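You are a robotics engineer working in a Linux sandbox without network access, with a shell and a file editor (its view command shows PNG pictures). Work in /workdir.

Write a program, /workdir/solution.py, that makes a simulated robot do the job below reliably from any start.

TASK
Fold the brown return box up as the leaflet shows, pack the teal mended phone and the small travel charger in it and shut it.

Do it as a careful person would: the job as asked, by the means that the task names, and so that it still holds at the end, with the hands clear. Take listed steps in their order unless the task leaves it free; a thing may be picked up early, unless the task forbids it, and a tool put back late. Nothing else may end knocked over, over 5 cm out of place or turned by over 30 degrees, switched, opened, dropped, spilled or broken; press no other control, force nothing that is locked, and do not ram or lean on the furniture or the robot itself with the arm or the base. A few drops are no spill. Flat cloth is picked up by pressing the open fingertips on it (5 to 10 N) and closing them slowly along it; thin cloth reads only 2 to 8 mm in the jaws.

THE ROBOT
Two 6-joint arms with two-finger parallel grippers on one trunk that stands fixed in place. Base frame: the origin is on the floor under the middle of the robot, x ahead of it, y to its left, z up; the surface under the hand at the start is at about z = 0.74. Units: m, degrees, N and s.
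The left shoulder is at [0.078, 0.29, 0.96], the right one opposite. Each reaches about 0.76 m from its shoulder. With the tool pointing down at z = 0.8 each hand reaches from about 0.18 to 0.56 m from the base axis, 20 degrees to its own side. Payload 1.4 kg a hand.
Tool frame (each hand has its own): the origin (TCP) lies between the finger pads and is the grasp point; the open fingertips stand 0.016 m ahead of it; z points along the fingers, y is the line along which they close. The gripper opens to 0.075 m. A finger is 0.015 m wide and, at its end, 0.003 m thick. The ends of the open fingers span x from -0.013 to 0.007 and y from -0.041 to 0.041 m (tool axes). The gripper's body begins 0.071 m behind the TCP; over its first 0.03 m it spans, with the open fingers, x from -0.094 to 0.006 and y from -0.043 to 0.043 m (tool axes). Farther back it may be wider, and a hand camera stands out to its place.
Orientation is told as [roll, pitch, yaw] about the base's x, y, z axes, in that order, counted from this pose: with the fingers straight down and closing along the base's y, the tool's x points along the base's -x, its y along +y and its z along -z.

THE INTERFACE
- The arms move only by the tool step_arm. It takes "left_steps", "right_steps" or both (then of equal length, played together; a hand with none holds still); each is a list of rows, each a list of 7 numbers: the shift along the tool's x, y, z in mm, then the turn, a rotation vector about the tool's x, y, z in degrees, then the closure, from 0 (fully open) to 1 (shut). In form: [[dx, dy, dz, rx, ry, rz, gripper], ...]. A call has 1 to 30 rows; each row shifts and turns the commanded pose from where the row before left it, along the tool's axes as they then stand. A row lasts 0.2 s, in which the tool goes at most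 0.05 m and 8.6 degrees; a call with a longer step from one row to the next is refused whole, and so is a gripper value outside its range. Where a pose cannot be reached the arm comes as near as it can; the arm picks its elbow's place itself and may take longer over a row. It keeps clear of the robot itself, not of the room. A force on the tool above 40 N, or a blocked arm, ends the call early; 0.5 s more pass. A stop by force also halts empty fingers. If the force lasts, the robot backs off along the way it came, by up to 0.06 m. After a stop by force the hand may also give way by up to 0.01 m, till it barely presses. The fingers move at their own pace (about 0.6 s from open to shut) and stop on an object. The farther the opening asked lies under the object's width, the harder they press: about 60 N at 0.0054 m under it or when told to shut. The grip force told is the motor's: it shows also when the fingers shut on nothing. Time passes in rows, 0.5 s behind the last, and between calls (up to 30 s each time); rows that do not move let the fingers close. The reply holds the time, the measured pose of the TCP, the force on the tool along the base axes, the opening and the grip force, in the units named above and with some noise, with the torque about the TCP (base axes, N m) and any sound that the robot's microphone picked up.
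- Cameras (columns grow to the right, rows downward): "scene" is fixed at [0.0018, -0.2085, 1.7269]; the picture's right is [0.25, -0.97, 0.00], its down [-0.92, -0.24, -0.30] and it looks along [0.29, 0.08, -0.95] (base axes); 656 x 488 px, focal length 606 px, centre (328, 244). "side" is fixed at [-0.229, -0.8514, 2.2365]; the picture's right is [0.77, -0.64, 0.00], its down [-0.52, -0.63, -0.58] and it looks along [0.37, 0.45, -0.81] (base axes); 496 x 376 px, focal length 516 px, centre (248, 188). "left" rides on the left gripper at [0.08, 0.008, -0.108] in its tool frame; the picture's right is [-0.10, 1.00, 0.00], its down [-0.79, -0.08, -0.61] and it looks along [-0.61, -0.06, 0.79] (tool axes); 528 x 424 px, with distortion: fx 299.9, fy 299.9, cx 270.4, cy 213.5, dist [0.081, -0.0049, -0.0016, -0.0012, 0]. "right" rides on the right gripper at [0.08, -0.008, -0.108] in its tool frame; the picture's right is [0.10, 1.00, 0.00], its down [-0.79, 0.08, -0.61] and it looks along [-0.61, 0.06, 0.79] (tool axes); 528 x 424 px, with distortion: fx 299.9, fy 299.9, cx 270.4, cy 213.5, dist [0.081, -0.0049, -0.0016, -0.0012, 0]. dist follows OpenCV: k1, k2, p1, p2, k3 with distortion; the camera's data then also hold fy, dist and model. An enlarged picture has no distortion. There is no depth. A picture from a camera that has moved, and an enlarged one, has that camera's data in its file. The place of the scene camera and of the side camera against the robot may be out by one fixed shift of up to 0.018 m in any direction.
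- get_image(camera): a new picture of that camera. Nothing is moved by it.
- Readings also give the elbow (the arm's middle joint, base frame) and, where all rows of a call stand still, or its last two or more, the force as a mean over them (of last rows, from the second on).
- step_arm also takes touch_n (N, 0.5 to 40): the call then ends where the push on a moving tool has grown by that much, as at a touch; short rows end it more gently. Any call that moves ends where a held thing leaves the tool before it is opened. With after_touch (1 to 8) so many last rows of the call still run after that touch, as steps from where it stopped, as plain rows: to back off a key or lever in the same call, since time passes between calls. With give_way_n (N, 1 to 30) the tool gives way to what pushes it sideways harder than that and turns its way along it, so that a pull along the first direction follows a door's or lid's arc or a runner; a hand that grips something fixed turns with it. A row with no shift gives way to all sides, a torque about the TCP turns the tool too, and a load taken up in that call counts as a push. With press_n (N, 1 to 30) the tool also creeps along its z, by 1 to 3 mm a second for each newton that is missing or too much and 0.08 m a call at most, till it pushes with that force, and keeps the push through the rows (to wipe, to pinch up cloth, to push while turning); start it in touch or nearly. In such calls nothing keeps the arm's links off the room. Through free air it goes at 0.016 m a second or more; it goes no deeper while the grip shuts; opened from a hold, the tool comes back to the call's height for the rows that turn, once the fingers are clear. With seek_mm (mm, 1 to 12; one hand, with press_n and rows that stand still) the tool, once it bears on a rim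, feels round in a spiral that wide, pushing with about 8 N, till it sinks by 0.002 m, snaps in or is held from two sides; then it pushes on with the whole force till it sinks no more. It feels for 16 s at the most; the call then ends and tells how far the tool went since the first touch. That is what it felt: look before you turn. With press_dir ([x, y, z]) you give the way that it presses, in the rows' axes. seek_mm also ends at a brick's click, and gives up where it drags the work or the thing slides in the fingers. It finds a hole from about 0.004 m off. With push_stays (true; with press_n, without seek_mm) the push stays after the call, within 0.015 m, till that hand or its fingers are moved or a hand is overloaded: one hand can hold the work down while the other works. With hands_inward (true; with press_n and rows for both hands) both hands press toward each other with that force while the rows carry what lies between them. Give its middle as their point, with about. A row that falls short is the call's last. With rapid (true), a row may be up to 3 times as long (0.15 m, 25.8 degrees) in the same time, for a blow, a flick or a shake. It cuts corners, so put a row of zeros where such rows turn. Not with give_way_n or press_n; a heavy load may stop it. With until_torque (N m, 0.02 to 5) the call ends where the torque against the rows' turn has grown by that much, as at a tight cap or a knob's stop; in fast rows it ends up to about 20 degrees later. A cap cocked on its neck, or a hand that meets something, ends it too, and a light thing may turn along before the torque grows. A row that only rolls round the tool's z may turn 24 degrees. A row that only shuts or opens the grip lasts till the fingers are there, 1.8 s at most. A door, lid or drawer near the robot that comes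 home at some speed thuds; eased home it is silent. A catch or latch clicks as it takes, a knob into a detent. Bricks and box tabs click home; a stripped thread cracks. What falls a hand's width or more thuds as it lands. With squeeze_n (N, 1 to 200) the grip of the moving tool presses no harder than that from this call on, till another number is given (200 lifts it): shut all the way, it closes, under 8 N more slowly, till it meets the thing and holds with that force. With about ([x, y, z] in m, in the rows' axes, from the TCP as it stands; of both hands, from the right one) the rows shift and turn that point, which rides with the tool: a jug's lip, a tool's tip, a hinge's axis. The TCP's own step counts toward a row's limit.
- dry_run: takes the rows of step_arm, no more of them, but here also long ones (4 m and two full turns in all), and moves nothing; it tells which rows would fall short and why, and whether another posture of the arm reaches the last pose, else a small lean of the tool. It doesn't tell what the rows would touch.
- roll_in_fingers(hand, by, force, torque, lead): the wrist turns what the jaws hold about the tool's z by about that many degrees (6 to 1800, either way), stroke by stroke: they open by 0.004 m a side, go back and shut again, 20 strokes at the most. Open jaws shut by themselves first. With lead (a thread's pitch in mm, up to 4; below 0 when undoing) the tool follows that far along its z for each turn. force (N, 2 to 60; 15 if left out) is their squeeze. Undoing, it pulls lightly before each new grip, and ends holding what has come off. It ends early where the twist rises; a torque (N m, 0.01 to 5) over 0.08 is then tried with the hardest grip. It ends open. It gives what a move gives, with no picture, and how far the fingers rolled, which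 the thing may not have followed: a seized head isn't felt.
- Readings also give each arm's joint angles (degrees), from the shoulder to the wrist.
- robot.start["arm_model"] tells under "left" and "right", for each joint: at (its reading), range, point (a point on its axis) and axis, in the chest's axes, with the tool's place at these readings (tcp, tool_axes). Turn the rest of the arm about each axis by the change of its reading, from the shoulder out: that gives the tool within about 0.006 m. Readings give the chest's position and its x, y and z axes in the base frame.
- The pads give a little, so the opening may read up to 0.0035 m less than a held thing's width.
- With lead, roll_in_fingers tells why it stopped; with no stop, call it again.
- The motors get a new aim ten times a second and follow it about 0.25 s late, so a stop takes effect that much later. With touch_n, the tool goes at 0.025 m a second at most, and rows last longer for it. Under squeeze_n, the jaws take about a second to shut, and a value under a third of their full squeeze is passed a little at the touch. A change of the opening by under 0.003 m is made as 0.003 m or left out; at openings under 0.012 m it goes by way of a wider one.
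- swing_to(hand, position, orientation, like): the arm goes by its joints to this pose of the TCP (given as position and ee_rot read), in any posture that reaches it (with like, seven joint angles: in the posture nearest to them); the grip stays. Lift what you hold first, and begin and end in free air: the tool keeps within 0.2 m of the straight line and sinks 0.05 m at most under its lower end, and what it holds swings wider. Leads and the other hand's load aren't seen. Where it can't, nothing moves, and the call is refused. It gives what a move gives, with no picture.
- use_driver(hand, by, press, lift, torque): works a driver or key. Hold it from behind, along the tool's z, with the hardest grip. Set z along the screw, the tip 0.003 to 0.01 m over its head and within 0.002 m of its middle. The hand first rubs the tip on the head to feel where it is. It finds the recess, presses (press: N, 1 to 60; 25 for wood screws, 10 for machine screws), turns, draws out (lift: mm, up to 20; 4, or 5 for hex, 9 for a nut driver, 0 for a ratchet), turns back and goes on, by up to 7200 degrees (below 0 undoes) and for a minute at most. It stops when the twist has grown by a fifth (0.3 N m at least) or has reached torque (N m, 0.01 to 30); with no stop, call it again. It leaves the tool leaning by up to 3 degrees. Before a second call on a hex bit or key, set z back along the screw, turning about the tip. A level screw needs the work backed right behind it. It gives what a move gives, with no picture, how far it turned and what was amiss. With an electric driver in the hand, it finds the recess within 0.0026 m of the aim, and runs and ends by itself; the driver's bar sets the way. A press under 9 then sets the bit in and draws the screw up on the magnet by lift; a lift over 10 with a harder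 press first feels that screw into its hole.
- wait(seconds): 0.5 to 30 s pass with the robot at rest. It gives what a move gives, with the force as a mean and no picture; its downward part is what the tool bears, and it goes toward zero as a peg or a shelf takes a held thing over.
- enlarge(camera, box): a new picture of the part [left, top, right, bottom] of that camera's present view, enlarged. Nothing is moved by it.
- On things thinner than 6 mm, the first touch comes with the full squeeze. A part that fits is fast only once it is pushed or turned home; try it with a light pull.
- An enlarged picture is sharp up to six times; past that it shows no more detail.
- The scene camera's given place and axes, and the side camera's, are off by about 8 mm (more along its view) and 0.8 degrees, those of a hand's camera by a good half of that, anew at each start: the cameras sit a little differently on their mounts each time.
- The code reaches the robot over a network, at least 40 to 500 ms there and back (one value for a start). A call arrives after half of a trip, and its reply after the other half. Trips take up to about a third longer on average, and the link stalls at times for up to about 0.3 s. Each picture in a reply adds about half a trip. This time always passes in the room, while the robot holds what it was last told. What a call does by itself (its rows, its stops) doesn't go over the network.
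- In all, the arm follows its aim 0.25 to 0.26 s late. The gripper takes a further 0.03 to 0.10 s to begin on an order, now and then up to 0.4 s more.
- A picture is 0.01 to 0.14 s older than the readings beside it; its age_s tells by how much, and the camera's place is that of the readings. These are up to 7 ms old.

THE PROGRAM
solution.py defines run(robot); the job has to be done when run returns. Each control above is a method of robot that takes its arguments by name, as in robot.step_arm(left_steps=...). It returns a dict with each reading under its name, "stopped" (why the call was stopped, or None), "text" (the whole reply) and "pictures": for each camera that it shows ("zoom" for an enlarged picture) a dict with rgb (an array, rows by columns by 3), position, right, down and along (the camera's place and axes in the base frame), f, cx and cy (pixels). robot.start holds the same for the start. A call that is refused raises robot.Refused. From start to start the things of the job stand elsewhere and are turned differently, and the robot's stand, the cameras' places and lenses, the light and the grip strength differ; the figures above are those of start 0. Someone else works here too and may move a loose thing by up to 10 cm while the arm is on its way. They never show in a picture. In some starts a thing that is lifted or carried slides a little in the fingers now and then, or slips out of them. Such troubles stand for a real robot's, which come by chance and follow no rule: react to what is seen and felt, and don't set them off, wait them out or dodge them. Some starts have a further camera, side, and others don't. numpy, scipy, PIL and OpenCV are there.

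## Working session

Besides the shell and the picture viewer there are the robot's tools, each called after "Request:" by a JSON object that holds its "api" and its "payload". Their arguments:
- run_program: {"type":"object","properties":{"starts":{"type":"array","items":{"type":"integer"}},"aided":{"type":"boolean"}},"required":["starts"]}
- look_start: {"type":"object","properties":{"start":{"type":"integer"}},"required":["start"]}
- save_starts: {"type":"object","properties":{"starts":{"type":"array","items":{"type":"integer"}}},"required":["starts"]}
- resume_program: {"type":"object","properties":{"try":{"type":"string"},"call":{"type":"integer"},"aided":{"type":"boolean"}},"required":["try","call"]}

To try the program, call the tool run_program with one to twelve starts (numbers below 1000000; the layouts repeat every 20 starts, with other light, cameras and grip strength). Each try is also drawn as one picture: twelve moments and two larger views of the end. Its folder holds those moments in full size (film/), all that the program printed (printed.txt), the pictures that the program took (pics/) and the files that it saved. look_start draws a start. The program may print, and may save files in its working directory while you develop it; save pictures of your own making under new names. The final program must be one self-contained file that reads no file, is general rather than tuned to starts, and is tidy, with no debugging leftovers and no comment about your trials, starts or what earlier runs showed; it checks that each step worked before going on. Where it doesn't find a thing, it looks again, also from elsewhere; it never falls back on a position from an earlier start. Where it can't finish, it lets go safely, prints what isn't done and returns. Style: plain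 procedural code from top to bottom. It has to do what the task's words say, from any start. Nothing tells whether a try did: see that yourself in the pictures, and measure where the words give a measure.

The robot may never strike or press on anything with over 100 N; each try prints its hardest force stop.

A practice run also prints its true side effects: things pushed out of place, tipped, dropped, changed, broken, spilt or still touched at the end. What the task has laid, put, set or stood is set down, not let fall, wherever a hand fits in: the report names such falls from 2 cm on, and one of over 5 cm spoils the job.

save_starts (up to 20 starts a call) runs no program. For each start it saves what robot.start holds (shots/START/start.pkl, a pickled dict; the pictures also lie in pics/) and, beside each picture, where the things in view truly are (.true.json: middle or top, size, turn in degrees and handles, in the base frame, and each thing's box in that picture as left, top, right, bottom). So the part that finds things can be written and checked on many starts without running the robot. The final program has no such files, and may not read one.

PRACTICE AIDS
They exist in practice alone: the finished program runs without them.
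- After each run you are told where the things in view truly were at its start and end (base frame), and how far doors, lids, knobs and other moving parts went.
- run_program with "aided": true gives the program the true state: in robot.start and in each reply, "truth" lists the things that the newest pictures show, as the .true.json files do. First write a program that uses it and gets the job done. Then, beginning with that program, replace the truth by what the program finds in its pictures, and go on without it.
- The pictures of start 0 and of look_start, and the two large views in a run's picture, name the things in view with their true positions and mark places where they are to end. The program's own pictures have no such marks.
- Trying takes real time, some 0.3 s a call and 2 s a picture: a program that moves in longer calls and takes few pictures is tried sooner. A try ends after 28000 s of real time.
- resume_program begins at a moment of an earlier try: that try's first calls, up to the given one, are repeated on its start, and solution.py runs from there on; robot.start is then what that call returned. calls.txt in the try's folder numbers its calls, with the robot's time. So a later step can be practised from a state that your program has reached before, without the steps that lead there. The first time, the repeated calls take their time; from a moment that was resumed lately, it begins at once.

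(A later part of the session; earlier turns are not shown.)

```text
off slide_box:1317/until [ 7.5 47.2  7.1] [-12.7  53.1  72.1  70.4  -7.  -95.4] [ -1.    2.9   1.2  -1.2  12.3 -11.5] [ -1.5   1.4   0.5  -0.6  11.6 -10.8] 0.035
Could not move the box this time: something is in the way of the left hand
141 move t m89/100 387,268,-41 TILT 2
163 move t 350,155,0
182 move t 412,201,88
f 2.1 r 28 f 1.4 c -2 240 second 412,205,90 Lside 72(73)
259 move t 379,171,1
367 ears 380,175,1 LfrE 84(86) LbkE 92(93) RfrE 80 RbkE 96(95)
aside 15 f 2.5 f 2.5 >> 442 click, click STOP withdraw:1058/finish_fr row 9 (right hand): the force on the tool passed its limit 
Could not front this time: stopped in row 9 (right hand): the force on the tool passed its limit at 40 N (the readings are from after the stop); the commanded pose is now the measured one
464 front 395,190,-0
486 move t 345,71,-0 ERR [-2.1 -0.4 -0.7]
528 back 344,72,-1 ERR [-1.9 -0.4 -0.2] bk 43(42) lid 7(8)
f 5.6 [ the other arm] r 50 f 0.0 c 1 598 flap 344,74,-1 flap 76(78)
617 move t 480,115,91
f 6.3 [ the other arm] [ the other arm] r 42 f 0.0 c 0 686 left w 483,119,92 ERR [ 0.  -1.6 -0.2] Lwing 89
f 7.7 r 58 f 2.1 c 2 760 right  487,116,90 ERR [ 0.  -2.  -0.7] Rwing 84(81)
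778 move t 349,110,-5
phone 0.03 [-4.6 -0.9  0. ] -0.55
819 phone 349,110,-6
857 charge 349,110,-5
STOP ease_off:359/shut_lid row 6 (left hand): the held thing left the tool; the comman
899 lid 351,98,-4 ERR [-0.9 -2.6 -1.1] bk 32(49!) lid 66(47!) Rwing 74(80)
STOP track:345/shut_lid row 3 (left hand): the held thing left the tool; the comman
STOP track:345/shut_lid row 3 (left hand): the force on the tool passed its limit a
Could not lid this time: stopped in row 3 (left hand): the force on the tool passed its limit at 47 N (the readings are from after the stop); the commanded pose is now the measured one
STOP ease_off:359/clear_han row 2 (left hand): the held thing left the tool; the comman
954 lid 350,88,-5 ERR [-0.4 -3.1 -0.9] bk 34(49!) lid 66(50!)
972 move t 350,112,-6 bk 36(49!) lid 65(50!)
STOP track:345/shut_lid row 3 (left hand): the force on the tool passed its limit a
Could not lid this time: stopped in row 3 (left hand): the force on the tool passed its limit at 46 N (the readings are from after the stop); the commanded pose is now the measured one
1025 lid 352,109,-6 bk 34(49!) lid 66(49!)
NOT DONE: could not lid

start 36: the program ran to its end; ended at 1226 s after 869 calls; force stops 0; side effects: none; picture: runs/154_start36/film.png
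truly, at the start (base frame, m): brown return box middle [0.427, 0.083, 0.747], turned -48.0 degrees; teal mended phone middle [0.303, -0.234, 0.754], turned 26.0 degrees; brown return box inside top [0.428, 0.084, 0.749], turned -48.0 degrees; small travel charger middle [0.311, -0.324, 0.757], turned 176.0 degrees; black work board middle [0.479, -0.204, 0.743], turned -91.0 degrees; brown return box left back ear middle [0.42, 0.212, 0.747], turned to 0.0 degrees (shut 90.0, open 0.0); brown return box left lid wing middle [0.485, 0.257, 0.747], turned to 0.0 degrees (shut 90.0, open 0.0); brown return box right front ear middle [0.432, -0.048, 0.747], turned to -0.0 degrees (shut 90.0, open 0.0); leaflet middle [0.634, -0.353, 0.879], turned -91.0 degrees; brown return box left side middle [0.359, 0.158, 0.747], turned to 0.0 degrees (shut 90.0, open 0.0); brown return box inner wall middle [0.332, -0.002, 0.747], turned to 0.0 degrees (shut 90.0, open 0.0); brown return box wall top middle [0.349, 0.013, 0.747], turned to 0.0 degrees (shut 90.0, open 0.0); brown return box left front ear middle [0.298, 0.103, 0.747], turned to 0.0 degrees (shut 90.0, open 0.0); brown return box front wall middle [0.366, 0.029, 0.747], turned to -0.0 degrees (shut 90.0, open 0.0); brown return box right side middle [0.494, 0.007, 0.747], turned to -0.0 degrees (shut 90.0, open 0.0); brown return box lid middle [0.544, 0.187, 0.747], turned to -0.0 degrees (shut 90.0, open 0.0)
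truly, at the end (base frame, m): brown return box middle [0.343, 0.084, 0.747], turned -6.0 degrees; teal mended phone middle [0.344, 0.105, 0.757], turned -6.0 degrees; brown return box inside top [0.343, 0.086, 0.749], turned -6.0 degrees; small travel charger middle [0.328, 0.058, 0.76], turned 174.0 degrees; brown return box left back ear middle [0.29, 0.148, 0.767], turned to 89.6 degrees (shut 90.0, open 0.0); brown return box back wall middle [0.35, 0.146, 0.767], turned to 86.7 degrees (shut 90.0, open 0.0); brown return box left lid wing middle [0.268, 0.097, 0.773], turned to 91.5 degrees (shut 90.0, open 0.0); black work board middle [0.479, -0.204, 0.743], turned -91.0 degrees; brown return box left side middle [0.262, 0.093, 0.767], turned to 89.6 degrees (shut 90.0, open 0.0); brown return box right back ear middle [0.408, 0.136, 0.766], turned to 89.3 degrees (shut 90.0, open 0.0); brown return box lid middle [0.344, 0.091, 0.787], turned to 92.6 degrees (shut 90.0, open 0.0); leaflet middle [0.634, -0.353, 0.879], turned -92.0 degrees
truly, parts that move: brown return box left back ear turns from 90 (shut) to 0 (open) degrees: 0 at the start, -4 to 172 on the way, 89.6 at the end; brown return box left lid wing turns from 90 (shut) to 0 (open) degrees: 0 at the start, 0 to 172 on the way, 91.5 at the end; brown return box right front ear turns from 90 (shut) to 0 (open) degrees: -0 at the start, -1.9 to 153.4 on the way, 89.5 at the end; brown return box left side turns from 90 (shut) to 0 (open) degrees: 0 at the start, -1 to 136.6 on the way, 89.6 at the end; brown return box inner wall turns from 90 (shut) to 0 (open) degrees: 0 at the start, 0 to 109.4 on the way, 96.6 at the end; brown return box wall top turns from 90 (shut) to 0 (open) degrees: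 0 at the start, -0.2 to 98.1 on the way, 82.3 at the end; brown return box left front ear turns from 90 (shut) to 0 (open) degrees: 0 at the start, -4 to 150.9 on the way, 89.5 at the end; brown return box front wall turns from 90 (shut) to 0 (open) degrees: -0 at the start, -0.9 to 91.7 on the way, 89.3 at the end
cal 0.63 2.5 [(7, 4), (7, 6)] edge 0.134 -2 0.229
59 lay th 363,63,-92
f 2.1 r 58 f 0.7 c -5 120 first 367,69,-92 Rside 72
137 move t 351,46,-4
156 move t 413,95,88
f 2.1 r 50 f 2.1 c -5 219 second 416,102,91 Lside 76
238 move t 377,67,0
344 ears 377,70,0 LfrE 81 LbkE 94(94) RfrE 80 RbkE 91(90)
aside 15 f 2.5 f 2.5 >> 420 click, click 432 front 382,75,0
451 move t 337,-38,-2
494 back 336,-40,-2 bk 42
f 3.5 [ the other arm] r 50 f 0.0 c 0 561 flap 337,-39,-3 flap 76(70)
579 move t 470,1,90 ERR [-1.7 -0.5  0.5]
f 5.6 [ the other arm] r 50 f 2.1 c 1 650 left w 474,5,91 Lwing 91(93)
f 5.6 r 58 f 4.2 c -3 734 right  478,-2,89 Rwing 100(99)
755 move t 344,70,-7
790 phone 344,70,-7
827 charge 344,70,-7
869 lid 346,80,-7 bk 89(87) lid 92(93) flap 86

start 21: the program ran to its end; ended at 1599 s after 1062 calls; force stops 0; side effects: none; picture: runs/154_start21/film.png
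truly, at the start (base frame, m): brown return box middle [0.468, 0.18, 0.747], turned -55.0 degrees; teal mended phone middle [0.472, -0.236, 0.754], turned 148.0 degrees; brown return box inside top [0.469, 0.181, 0.749], turned -55.0 degrees; small travel charger middle [0.416, -0.12, 0.757], turned -45.0 degrees; brown return box inner wall middle [0.364, 0.107, 0.747], turned to 0.0 degrees (shut 90.0, open 0.0); brown return box wall top middle [0.382, 0.12, 0.747], turned to 0.0 degrees (shut 90.0, open 0.0); brown return box left front ear middle [0.342, 0.215, 0.747], turned to -0.0 degrees (shut 90.0, open 0.0); brown return box front wall middle [0.401, 0.133, 0.747], turned to -0.0 degrees (shut 90.0, open 0.0); brown return box left side middle [0.41, 0.263, 0.747], turned to -0.0 degrees (shut 90.0, open 0.0); brown return box right front ear middle [0.458, 0.05, 0.747], turned to -0.0 degrees (shut 90.0, open 0.0); brown return box right side middle [0.526, 0.097, 0.747], turned to 0.0 degrees (shut 90.0, open 0.0); brown return box left back ear middle [0.476, 0.309, 0.747], turned to 0.0 degrees (shut 90.0, open 0.0); brown return box back wall middle [0.534, 0.227, 0.747], turned to -0.0 degrees (shut 90.0, open 0.0); brown return box right back ear middle [0.591, 0.144, 0.747], turned to 0.0 degrees (shut 90.0, open 0.0); black work board middle [0.559, -0.1, 0.743], turned -90.0 degrees; brown return box lid middle [0.596, 0.27, 0.747], turned to -0.0 degrees (shut 90.0, open 0.0)
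truly, at the end (base frame, m): brown return box middle [0.362, 0.13, 0.747], turned -8.0 degrees; teal mended phone middle [0.365, 0.15, 0.757], turned 173.0 degrees; brown return box inside top [0.363, 0.132, 0.749], turned -8.0 degrees; small travel charger middle [0.348, 0.107, 0.76], turned 172.0 degrees; brown return box left lid wing middle [0.295, 0.198, 0.832], turned to 93.1 degrees (shut 90.0, open 0.0); brown return box lid middle [0.372, 0.202, 0.833], turned to 52.7 degrees (shut 90.0, open 0.0); brown return box lid flap middle [0.368, 0.174, 0.887], turned to 79.4 degrees (shut 90.0, open 0.0); brown return box left back ear middle [0.312, 0.196, 0.766], turned to 89.1 degrees (shut 90.0, open 0.0); brown return box back wall middle [0.372, 0.204, 0.763], turned to 51.1 degrees (shut 90.0, open 0.0); brown return box left side middle [0.282, 0.141, 0.767], turned to 91.3 degrees (shut 90.0, open 0.0); brown return box right lid wing middle [0.446, 0.178, 0.832], turned to 90.9 degrees (shut 90.0, open 0.0); brown return box right back ear middle [0.429, 0.18, 0.767], turned to 88.9 degrees (shut 90.0, open 0.0); brown return box left front ear middle [0.298, 0.08, 0.766], turned to 89.5 degrees (shut 90.0, open 0.0)
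truly, parts that move: brown return box inner wall turns from 90 (shut) to 0 (open) degrees: 0 at the start, 0 to 108.9 on the way, 84.9 at the end; brown return box wall top turns from 90 (shut) to 0 (open) degrees: 0 at the start, -0.2 to 98.2 on the way, 94.1 at the end; brown return box left front ear turns from 90 (shut) to 0 (open) degrees: -0 at the start, -2 to 152.1 on the way, 89.5 at the end; brown return box front wall turns from 90 (shut) to 0 (open) degrees: -0 at the start, -1.8 to 91.7 on the way, 89.3 at the end; brown return box left side turns from 90 (shut) to 0 (open) degrees: -0 at the start, -3 to 135.4 on the way, 91.3 at the end; brown return box right front ear turns from 90 (shut) to 0 (open) degrees: -0 at the start, -1.2 to 154.8 on the way, 89.5 at the end; brown return box right side turns from 90 (shut) to 0 (open) degrees: 0 at the start, 0 to 134.2 on the way, 89.7 at the end; brown return box left back ear turns from 90 (shut) to 0 (open) degrees: 0 at the start, -2 to 169.2 on the way, 89.1 at the end
cal 0.84 4.5 [(7, 2), (7, 6)] edge 0.242 0 0.29
59 lay th 369,162,-94
f 1.4 r 50 f 2.1 c -6 120 first 372,170,-94 Rside 74
141 move t 347,155,-0
163 move t m91/100 411,203,90 ERR [-2.2  1.4 -0.2]
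f 2.1 r 28 f 1.4 c -5 222 second m91/100 412,210,92 ERR [-1.7  0.8 -0.2] Lside 68(71)
240 move t 380,171,0
345 ears 381,169,0 LfrE 83(84) LbkE 91(94) RfrE 82 RbkE 91(91)
aside 15 f 2.5 f 2.5 >> 423 click, click 435 front 393,174,-1
453 move t 342,69,-0
496 back m92/100 341,69,0 ERR [ 0.3 -1.7  0.2] bk 42(41) lid 7(9)
f 6.3 [ the other arm] r 50 f 2.1 c 0 567 flap m95/100 342,74,-1 flap 36(76!)
[ the other arm] r 50 f 0.0 c 0 611 flap 341,75,-1 ERR [-0.2  1.8  0.3] bk 34(36) flap 76(79)
628 move t 487,114,90
f 7.7 [ the other arm] r 50 f 3.5 c -1 696 left w 491,121,93 Lwing 70
[ the other arm] r 50 f 0.0 c 0 741 left w 491,121,93
[ the other arm] r 50 f 0.0 c 0 782 left w 491,121,93 Lwing 93
f 7.0 r 58 f 2.1 c -1 856 right  495,116,91 Rwing 91(92)
SHORT set_grip:401/slide_box ["left row 1 (row 1: the arm can't take that pose from this posture;  0.0 m and 3.0)"]
876 move t 346,114,-6
909 phone 346,114,-6
944 charge 346,114,-6
987 lid m91/100 349,120,-6 ERR [0.3 3.1 0.2] bk 58(51) lid 47(53) flap 87(79!) Lwing 100(93!)
1030 lid 351,120,-6 bk 84(85) lid 80(80) Lwing 100(93!)
blocked r[ -3 -67  36] w25 F[-5 -6 19] box+1+2-0t0 | bk 85, fr 89, LfrE 90, Lwing 93, Lside 91, lid 81, flap 92, RfrE 90, Rwing 91, Rside 90, top 95 
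off take_fron:1628/shut_lid [-4.1 -8.3  9.5] [51.9 45.6 79.9 44.4 10.7 56.9] [  0.6   5.3   1.5 -10.8   0.7   1.3] [ 0.1  1.2  0.1 -2.8  0.1  1.3] 0.012
Could not lid this time: something is in the way of the right hand
1046 lid m64/100 354,136,-7 ERR [0.8 5.  1.1] bk 59(51!) lid 113(53!) Lwing 100(93!)
1047 lid m80/100 355,154,-186 ERR [   2.1   22.5 -178.4] bk 47(51) lid 116(53!) Lwing 100(93!)
1054 lid m81/100 356,155,-188 ERR [   2.9   24.  -179.7] bk 46(51) lid 110(53!) flap 0(79!) Lwing 100(93!) RbkE 4(89!)
1055 lid 353,130,-367 bk 48(51) lid 56(53) RbkE 112(89!)
1062 lid 354,131,-367 bk 48(51) lid 57(53) flap 88(79!) Lwing 94(93) RbkE 110(89!)
NOT DONE: could not lid

start 22: the program ran to its end; ended at 1548 s after 880 calls; force stops 0; side effects: none; picture: runs/154_start22/film.png
truly, at the start (base frame, m): brown return box middle [0.51, 0.247, 0.747], turned 135.0 degrees; teal mended phone middle [0.472, -0.142, 0.754], turned -161.0 degrees; brown return box inside top [0.509, 0.246, 0.749], turned 135.0 degrees; small travel charger middle [0.411, -0.047, 0.757], turned -152.0 degrees; brown return box right lid wing middle [0.332, 0.199, 0.747], turned to 0.0 degrees (shut 90.0, open 0.0); brown return box right back ear middle [0.382, 0.262, 0.747], turned to 0.0 degrees (shut 90.0, open 0.0); brown return box lid middle [0.398, 0.136, 0.747], turned to 0.0 degrees (shut 90.0, open 0.0); brown return box back wall middle [0.452, 0.19, 0.747], turned to -0.0 degrees (shut 90.0, open 0.0); brown return box right side middle [0.439, 0.319, 0.747], turned to 0.0 degrees (shut 90.0, open 0.0); brown return box lid flap middle [0.347, 0.086, 0.747], turned to 0.0 degrees (shut 90.0, open 0.0); brown return box left lid wing middle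 [0.46, 0.07, 0.747], turned to 0.0 degrees (shut 90.0, open 0.0); brown return box right front ear middle [0.498, 0.377, 0.747], turned to -0.0 degrees (shut 90.0, open 0.0); brown return box left back ear middle [0.523, 0.118, 0.747], turned to 0.0 degrees (shut 90.0, open 0.0); brown return box front wall middle [0.568, 0.304, 0.747], turned to -0.0 degrees (shut 90.0, open 0.0); brown return box left side middle [0.581, 0.175, 0.747], turned to 0.0 degrees (shut 90.0, open 0.0); brown return box wall top middle [0.584, 0.32, 0.747], turned to 0.0 degrees (shut 90.0, open 0.0)
truly, at the end (base frame, m): brown return box middle [0.495, 0.175, 0.747], turned 92.0 degrees; teal mended phone middle [0.472, -0.142, 0.754], turned -161.0 degrees; brown return box inside top [0.493, 0.175, 0.749], turned 92.0 degrees; small travel charger middle [0.411, -0.047, 0.757], turned -152.0 degrees; brown return box right lid wing middle [0.357, 0.263, 0.812], turned to 1.4 degrees (shut 90.0, open 0.0); brown return box lid flap middle [0.325, 0.17, 0.86], turned to 76.0 degrees (shut 90.0, open 0.0); brown return box lid middle [0.361, 0.171, 0.81], turned to 1.7 degrees (shut 90.0, open 0.0); brown return box right back ear middle [0.436, 0.233, 0.767], turned to 92.2 degrees (shut 90.0, open 0.0); brown return box right side middle [0.493, 0.257, 0.767], turned to 89.3 degrees (shut 90.0, open 0.0); brown return box back wall middle [0.418, 0.173, 0.76], turned to 39.5 degrees (shut 90.0, open 0.0); brown return box left lid wing middle [0.37, 0.091, 0.822], turned to 74.4 degrees (shut 90.0, open 0.0)
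truly, parts that move: brown return box right lid wing turns from 90 (shut) to 0 (open) degrees: 0 at the start, 0 to 1.5 on the way, 1.4 at the end; brown return box right back ear turns from 90 (shut) to 0 (open) degrees: 0 at the start, -3.2 to 168.8 on the way, 92.2 at the end; brown return box lid turns from 90 (shut) to 0 (open) degrees: 0 at the start, -0.9 to 13.7 on the way, 1.7 at the end; brown return box back wall turns from 90 (shut) to 0 (open) degrees: -0 at the start, -1.1 to 90.8 on the way, 39.5 at the end; brown return box right side turns from 90 (shut) to 0 (open) degrees: 0 at the start, -1 to 136.1 on the way, 89.3 at the end; brown return box lid flap turns from 90 (shut) to 0 (open) degrees: 0 at the start, 0 to 135.6 on the way, 76 at the end; brown return box left lid wing turns from 90 (shut) to 0 (open) degrees: 0 at the start, 0 to 136.5 on the way, 74.4 at the end; brown return box right front ear turns from 90 (shut) to 0 (open) degrees: -0 at the start, -4.7 to 147.9 on the way, 89.5 at the end
cal 0.81 3.3 [(7, 4), (6, 5)] edge 0.343 0 0.294
53 lay th 424,276,90
f 2.1 r 0 f 4.2 c -6 122 first 425,284,92 Lside 46(44)
r 0 f 1.4 c -3 162 first 425,288,93 Lside 74(73)
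STOP slide_box:1316/until row 26 (left hand): the held thing left the tool; the comma
183 move t 414,276,1
200 move t 379,305,-89 Lside 75(73)
STOP turn_by_f:1093/fold_pane row 2 (right hand): the arm was blocked; the commanded pose
Could not second this time: stopped in row 2 (right hand): the arm was blocked; the commanded pose is now the measured one
244 second 379,308,-90 Lside 75(73)
STOP turn_by_f:1093/fold_pane row 2 (right hand): the arm was blocked; the commanded pose
Could not second this time: stopped in row 2 (right hand): the arm was blocked; the commanded pose is now the measured one
291 second 380,311,-90
309 move t 378,296,-90
f 2.1 r 14 f 2.1 c -2 366 second 380,301,-90 Rside 72(74)
384 move t 388,170,0
493 ears 389,173,0 LfrE 83(84) LbkE 94(95) RfrE 80 RbkE 91(93)
aside 15 f 1.8 f 1.8 >> 570 click, click STOP withdraw:1058/finish_fr row 10 (right hand): the held thing left the tool; the comm
583 front 409,184,1
602 move t 343,142,0
645 back 344,139,1 bk 46(42)
f 4.2 r 58 f 0.0 c 0 711 flap 344,139,0 flap 75(76)
727 move t 489,174,90
f 5.6 r 50 f 2.1 c 0 794 left w 492,178,92 Lwing 70(70)
r 50 f 0.0 c 0 838 left w 492,178,92
r 50 f 0.0 c 0 880 left w 492,178,92
NOT DONE: could not left wing

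start 29: the program crashed; ended at 1295 s after 933 calls; force stops 0; side effects: none; picture: runs/154_start29/film.png
truly, at the start (base frame, m): brown return box middle [0.395, 0.147, 0.747], turned -123.0 degrees; teal mended phone middle [0.455, -0.27, 0.754], turned 83.0 degrees; brown return box inside top [0.397, 0.146, 0.749], turned -123.0 degrees; small travel charger middle [0.359, -0.231, 0.757], turned 32.0 degrees; brown return box right front ear middle [0.271, 0.108, 0.747], turned to -0.0 degrees (shut 90.0, open 0.0); brown return box right side middle [0.34, 0.063, 0.747], turned to 0.0 degrees (shut 90.0, open 0.0); brown return box front wall middle [0.327, 0.192, 0.747], turned to -0.0 degrees (shut 90.0, open 0.0); brown return box wall top middle [0.308, 0.204, 0.747], turned to 0.0 degrees (shut 90.0, open 0.0); brown return box inner wall middle [0.289, 0.217, 0.747], turned to 0.0 degrees (shut 90.0, open 0.0); brown return box right back ear middle [0.407, 0.019, 0.747], turned to 0.0 degrees (shut 90.0, open 0.0); brown return box back wall middle [0.463, 0.102, 0.747], turned to -0.0 degrees (shut 90.0, open 0.0); black work board middle [0.503, -0.148, 0.743], turned -90.0 degrees; brown return box left front ear middle [0.382, 0.277, 0.747], turned to -0.0 degrees (shut 90.0, open 0.0); brown return box left side middle [0.451, 0.232, 0.747], turned to -0.0 degrees (shut 90.0, open 0.0); brown return box right lid wing middle [0.478, -0.017, 0.747], turned to 0.0 degrees (shut 90.0, open 0.0); brown return box lid middle [0.527, 0.061, 0.747], turned to -0.0 degrees (shut 90.0, open 0.0)
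truly, at the end (base frame, m): brown return box middle [0.337, 0.105, 0.747], turned -6.0 degrees; teal mended phone middle [0.337, 0.139, 0.757], turned 175.0 degrees; brown return box inside top [0.337, 0.107, 0.749], turned -6.0 degrees; small travel charger middle [0.349, 0.138, 0.777], turned -6.0 degrees; brown return box lid flap middle [0.356, 0.277, 0.857], turned to 74.9 degrees (shut 90.0, open 0.0); brown return box left lid wing middle [0.272, 0.242, 0.819], turned to 80.1 degrees (shut 90.0, open 0.0); brown return box lid middle [0.352, 0.24, 0.807], turned to 3.4 degrees (shut 90.0, open 0.0); brown return box right lid wing middle [0.424, 0.225, 0.819], turned to 103.0 degrees (shut 90.0, open 0.0); brown return box left back ear middle [0.284, 0.169, 0.767], turned to 90.5 degrees (shut 90.0, open 0.0); brown return box back wall middle [0.345, 0.182, 0.759], turned to 36.7 degrees (shut 90.0, open 0.0); brown return box left side middle [0.255, 0.114, 0.767], turned to 89.5 degrees (shut 90.0, open 0.0); brown return box right back ear middle [0.402, 0.157, 0.767], turned to 89.0 degrees (shut 90.0, open 0.0)
truly, parts that move: brown return box right front ear turns from 90 (shut) to 0 (open) degrees: -0 at the start, -3.5 to 151 on the way, 89.5 at the end; brown return box right side turns from 90 (shut) to 0 (open) degrees: 0 at the start, 0 to 136.3 on the way, 88.8 at the end; brown return box front wall turns from 90 (shut) to 0 (open) degrees: -0 at the start, -1 to 91.7 on the way, 89.2 at the end; brown return box wall top turns from 90 (shut) to 0 (open) degrees: 0 at the start, -0.2 to 98.1 on the way, 85.8 at the end; brown return box inner wall turns from 90 (shut) to 0 (open) degrees: 0 at the start, 0 to 108.8 on the way, 93.2 at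 the end; brown return box right back ear turns from 90 (shut) to 0 (open) degrees: 0 at the start, -3.5 to 167.8 on the way, 89 at the end; brown return box back wall turns from 90 (shut) to 0 (open) degrees: -0 at the start, -1.3 to 90.7 on the way, 36.7 at the end; brown return box left front ear turns from 90 (shut) to 0 (open) degrees: -0 at the start, -3.8 to 149.9 on the way, 89.5 at the end
6 0 0.251
55 lay th 387,135,-91
f 2.1 r 42 f 2.1 c -4 117 first 391,142,-92 Rside 76
139 move t 356,107,-2
155 move t 414,154,88
f 2.1 r 28 f 2.1 c -3 220 second 414,160,90 Lside 73
239 move t 381,126,2
345 ears 380,129,2 LfrE 80 LbkE 90(91) RfrE 80 RbkE 91(92)
aside 15 f 3.9 f 3.9 >> 426 click, click 438 front 390,139,2
455 move t 344,22,1
500 back 345,20,1 bk 44(41)
f 4.2 r 58 f 6.3 c 0 574 flap 347,21,1 flap 72(79!)
596 move t 475,68,89 flap 72(79!)
f 3.5 [ the other arm] r 50 f 3.5 c 0 659 left w 481,73,92 flap 72(79!) Lwing 83
f 5.6 r 58 Could not right wing this time: a crease does not yield
745 right  475,64,86 Rwing 101(103)
764 move t 345,111,-6
phone 0.06 [ 2.9 -3.8  0. ] -0.47
800 phone 345,111,-6
835 charge 345,111,-6
charger 0.06 [4.7 5.8 0. ] -0.27
blocked r[ -1 -26  32] w31 F[-2 -5 18] box-4-56+1t0 | bk 37, fr 89, LfrE 90, Lside 89, lid 3, RfrE 90, Rwing 103, Rside 89, top 86 
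off pack:1897/packing [-1.5 -0.8 12.3] [52.7 53.1 67.9 55.4  8.1 55.1] [ 0.2  6.1  1.3 -5.9  0.2  0.2] [-0.2  1.4  0.1 -1.5 -0.  -0. ] 0.012
Could not charger this time: something is in the way of the right hand
875 charge 335,55,-5
892 move t 346,108,-6
[e robot's body] [e robot's body] [e robot's body] [e robot's body] [e robot's body] [e robot's body] [e robot's body] [e robot's body] [e robot's body] [e robot's body] [e robot's body] [e robot's body] [e robot's body] [e robot's body] [e robot's body] Could not charger this time: the charger is gone
933 charge 346,108,-6
Traceback (most recent call last):
  File "solution.py", line 2266, in run
    job()
    ~~~^^
  File "solution.py", line 2253, in job
    until(what, done, step, tries if what != "front" else 1)
    ~~~~~^^^^^^^^^^^^^^^^^^^^^^^^^^^^^^^^^^^^^^^^^^^^^^^^^^^
  File "solution.py", line 1235, in until
    if not done():
           ~~~~^^
  File "solution.py", line 2245, in <lambda>
    ("charger", lambda: "charger" in S and is_packed("charger"), lambda: packing("charger")),
                                           ~~~~~~~~~^^^^^^^^^^^
  File "solution.py", line 1822, in is_packed
    off = inv(berth(name)) @ S[name]
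          ~~~~~~~~~~~~~~~~~^~~~~~~~~
ValueError: matmul: Input operand 1 does not have enough dimensions (has 0, gufunc core with signature (n?,k),(k,m?)->(n?,m?) requires 1)

start 39: the program crashed; ended at 1494 s after 949 calls; force stops 0; side effects: none; picture: runs/154_start39/film.png
truly, at the start (base frame, m): brown return box middle [0.487, 0.169, 0.747], turned -20.0 degrees; teal mended phone middle [0.529, -0.157, 0.754], turned 62.0 degrees; brown return box inside top [0.488, 0.17, 0.749], turned -20.0 degrees; small travel charger middle [0.493, -0.052, 0.757], turned 148.0 degrees; brown return box left side middle [0.392, 0.203, 0.747], turned to 0.0 degrees (shut 90.0, open 0.0); brown return box left front ear middle [0.364, 0.125, 0.747], turned to 0.0 degrees (shut 90.0, open 0.0); brown return box left back ear middle [0.419, 0.278, 0.747], turned to 0.0 degrees (shut 90.0, open 0.0); brown return box front wall middle [0.46, 0.092, 0.747], turned to 0.0 degrees (shut 90.0, open 0.0); brown return box wall top middle [0.452, 0.071, 0.747], turned to 0.0 degrees (shut 90.0, open 0.0); brown return box back wall middle [0.515, 0.245, 0.747], turned to 0.0 degrees (shut 90.0, open 0.0); brown return box left lid wing middle [0.455, 0.35, 0.747], turned to 0.0 degrees (shut 90.0, open 0.0); brown return box inner wall middle [0.445, 0.049, 0.747], turned to 0.0 degrees (shut 90.0, open 0.0); brown return box lid middle [0.54, 0.317, 0.747], turned to -0.0 degrees (shut 90.0, open 0.0); brown return box right side middle [0.583, 0.135, 0.747], turned to -0.0 degrees (shut 90.0, open 0.0); brown return box right front ear middle [0.555, 0.057, 0.747], turned to -0.0 degrees (shut 90.0, open 0.0); brown return box right back ear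 middle [0.609, 0.211, 0.747], turned to 0.0 degrees (shut 90.0, open 0.0)
truly, at the end (base frame, m): brown return box middle [0.384, 0.112, 0.747], turned -7.0 degrees; teal mended phone middle [0.529, -0.157, 0.754], turned 62.0 degrees; brown return box inside top [0.384, 0.114, 0.749], turned -7.0 degrees; small travel charger middle [0.493, -0.051, 0.757], turned 148.0 degrees; brown return box lid flap middle [0.405, 0.286, 0.857], turned to 72.4 degrees (shut 90.0, open 0.0); brown return box left lid wing middle [0.324, 0.25, 0.819], turned to 94.4 degrees (shut 90.0, open 0.0); brown return box lid middle [0.4, 0.248, 0.807], turned to 3.4 degrees (shut 90.0, open 0.0); brown return box left back ear middle [0.331, 0.176, 0.767], turned to 92.9 degrees (shut 90.0, open 0.0); brown return box right lid wing middle [0.475, 0.232, 0.819], turned to 93.4 degrees (shut 90.0, open 0.0); brown return box back wall middle [0.393, 0.189, 0.759], turned to 36.2 degrees (shut 90.0, open 0.0); brown return box left side middle [0.302, 0.122, 0.767], turned to 88.4 degrees (shut 90.0, open 0.0); brown return box right back ear middle [0.45, 0.163, 0.767], turned to 91.2 degrees (shut 90.0, open 0.0)
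truly, parts that move: brown return box left side turns from 90 (shut) to 0 (open) degrees: 0 at the start, -3.4 to 136.1 on the way, 88.4 at the end; brown return box left front ear turns from 90 (shut) to 0 (open) degrees: 0 at the start, -3.1 to 150.6 on the way, 89.5 at the end; brown return box left back ear turns from 90 (shut) to 0 (open) degrees: 0 at the start, -3.1 to 172 on the way, 92.9 at the end; brown return box front wall turns from 90 (shut) to 0 (open) degrees: 0 at the start, -0.6 to 91.7 on the way, 89.3 at the end; brown return box wall top turns from 90 (shut) to 0 (open) degrees: 0 at the start, -0.2 to 98.3 on the way, 79.6 at the end; brown return box back wall turns from 90 (shut) to 0 (open) degrees: 0 at the start, -1.4 to 89.7 on the way, 36.2 at the end; brown return box left lid wing turns from 90 (shut) to 0 (open) degrees: 0 at the start, 0 to 172 on the way, 94.4 at the end; brown return box inner wall turns from 90 (shut) to 0 (open) degrees: 0 at the start, 0 to 110 on the way, 99.2 at the end
  -0.2 -13.   -6.5  -7.6] [  1.3   0.   -1.  -12.3  -5.8  -6.9] 0.035
Could not move the box this time: something is in the way of the left hand
180 move t m71/89 321,253,44 TILT 6 Rside 66(64)
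181 move t m68/89 321,254,44 TILT 6
188 move t m89/91 320,255,44 TILT 6 fr 7(1) flap 98(0!)
STOP slide_box:1316/until row 19 (left hand): the held thing left the tool; the comma
210 move t m95/100 425,272,82 flap 42(0!)
f 2.1 r 14 f 3.5 c -3 274 second m92/100 426,279,84 flap 42(0!) Lside 50(51)
r 0 f 1.4 c -1 313 second m95/100 427,280,84 flap 40(0!) Lside 74(74)
332 move t 380,171,-3 flap 68(0!)
438 ears 383,175,-4 flap 68(0!) LfrE 83(83) LbkE 92(94) RfrE 80 RbkE 91(92)
aside 15 f 2.5 f 2.5 >> 517 click, click 528 front 396,192,-4 TILT 1 flap 80(0!)
543 move t 377,139,-3 flap 68(0!)
586 back 375,135,-3 bk 39(41) flap 26(1!)
STOP crease_fl:1689/flap row 23 (right hand): the arm was blocked (hand on something
Could not flap this time: stopped in row 23 (right hand): the arm was blocked (hand on something outside); the commanded pose is now the measured one
629 flap 375,134,-3
f 5.6 r 58 f 0.7 c 1 699 flap 379,141,-2 flap 79(77)
717 move t 527,137,90
f 6.3 r 50 f 1.4 c 0 781 left w 529,141,92 Lwing 91
Could not right wing this time: a crease does not yield
844 right  520,132,85 Rwing 34(32)
862 move t 527,137,90
r 58 f 1.4 c 1 911 right  528,135,89 Rwing 96(93)
928 move t 380,116,-6 flap 83(72!)
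Could not phone this time: the phone is gone
949 phone 380,116,-6 ERR [-1.6  1.1 -0.2] flap 83(72!)
Traceback (most recent call last):
  File "solution.py", line 2266, in run
    job()
    ~~~^^
  File "solution.py", line 2253, in job
    until(what, done, step, tries if what != "front" else 1)
    ~~~~~^^^^^^^^^^^^^^^^^^^^^^^^^^^^^^^^^^^^^^^^^^^^^^^^^^^
  File "solution.py", line 1224, in until
    if done():
       ~~~~^^
  File "solution.py", line 2244, in <lambda>
    ("phone", lambda: "phone" in S and is_packed("phone"), lambda: packing("phone")),
                                       ~~~~~~~~~^^^^^^^^^
  File "solution.py", line 1822, in is_packed
    off = inv(berth(name)) @ S[name]
          ~~~~~~~~~~~~~~~~~^~~~~~~~~
ValueError: matmul: Input operand 1 does not have enough dimensions (has 0, gufunc core with signature (n?,k),(k,m?)->(n?,m?) requires 1)
```

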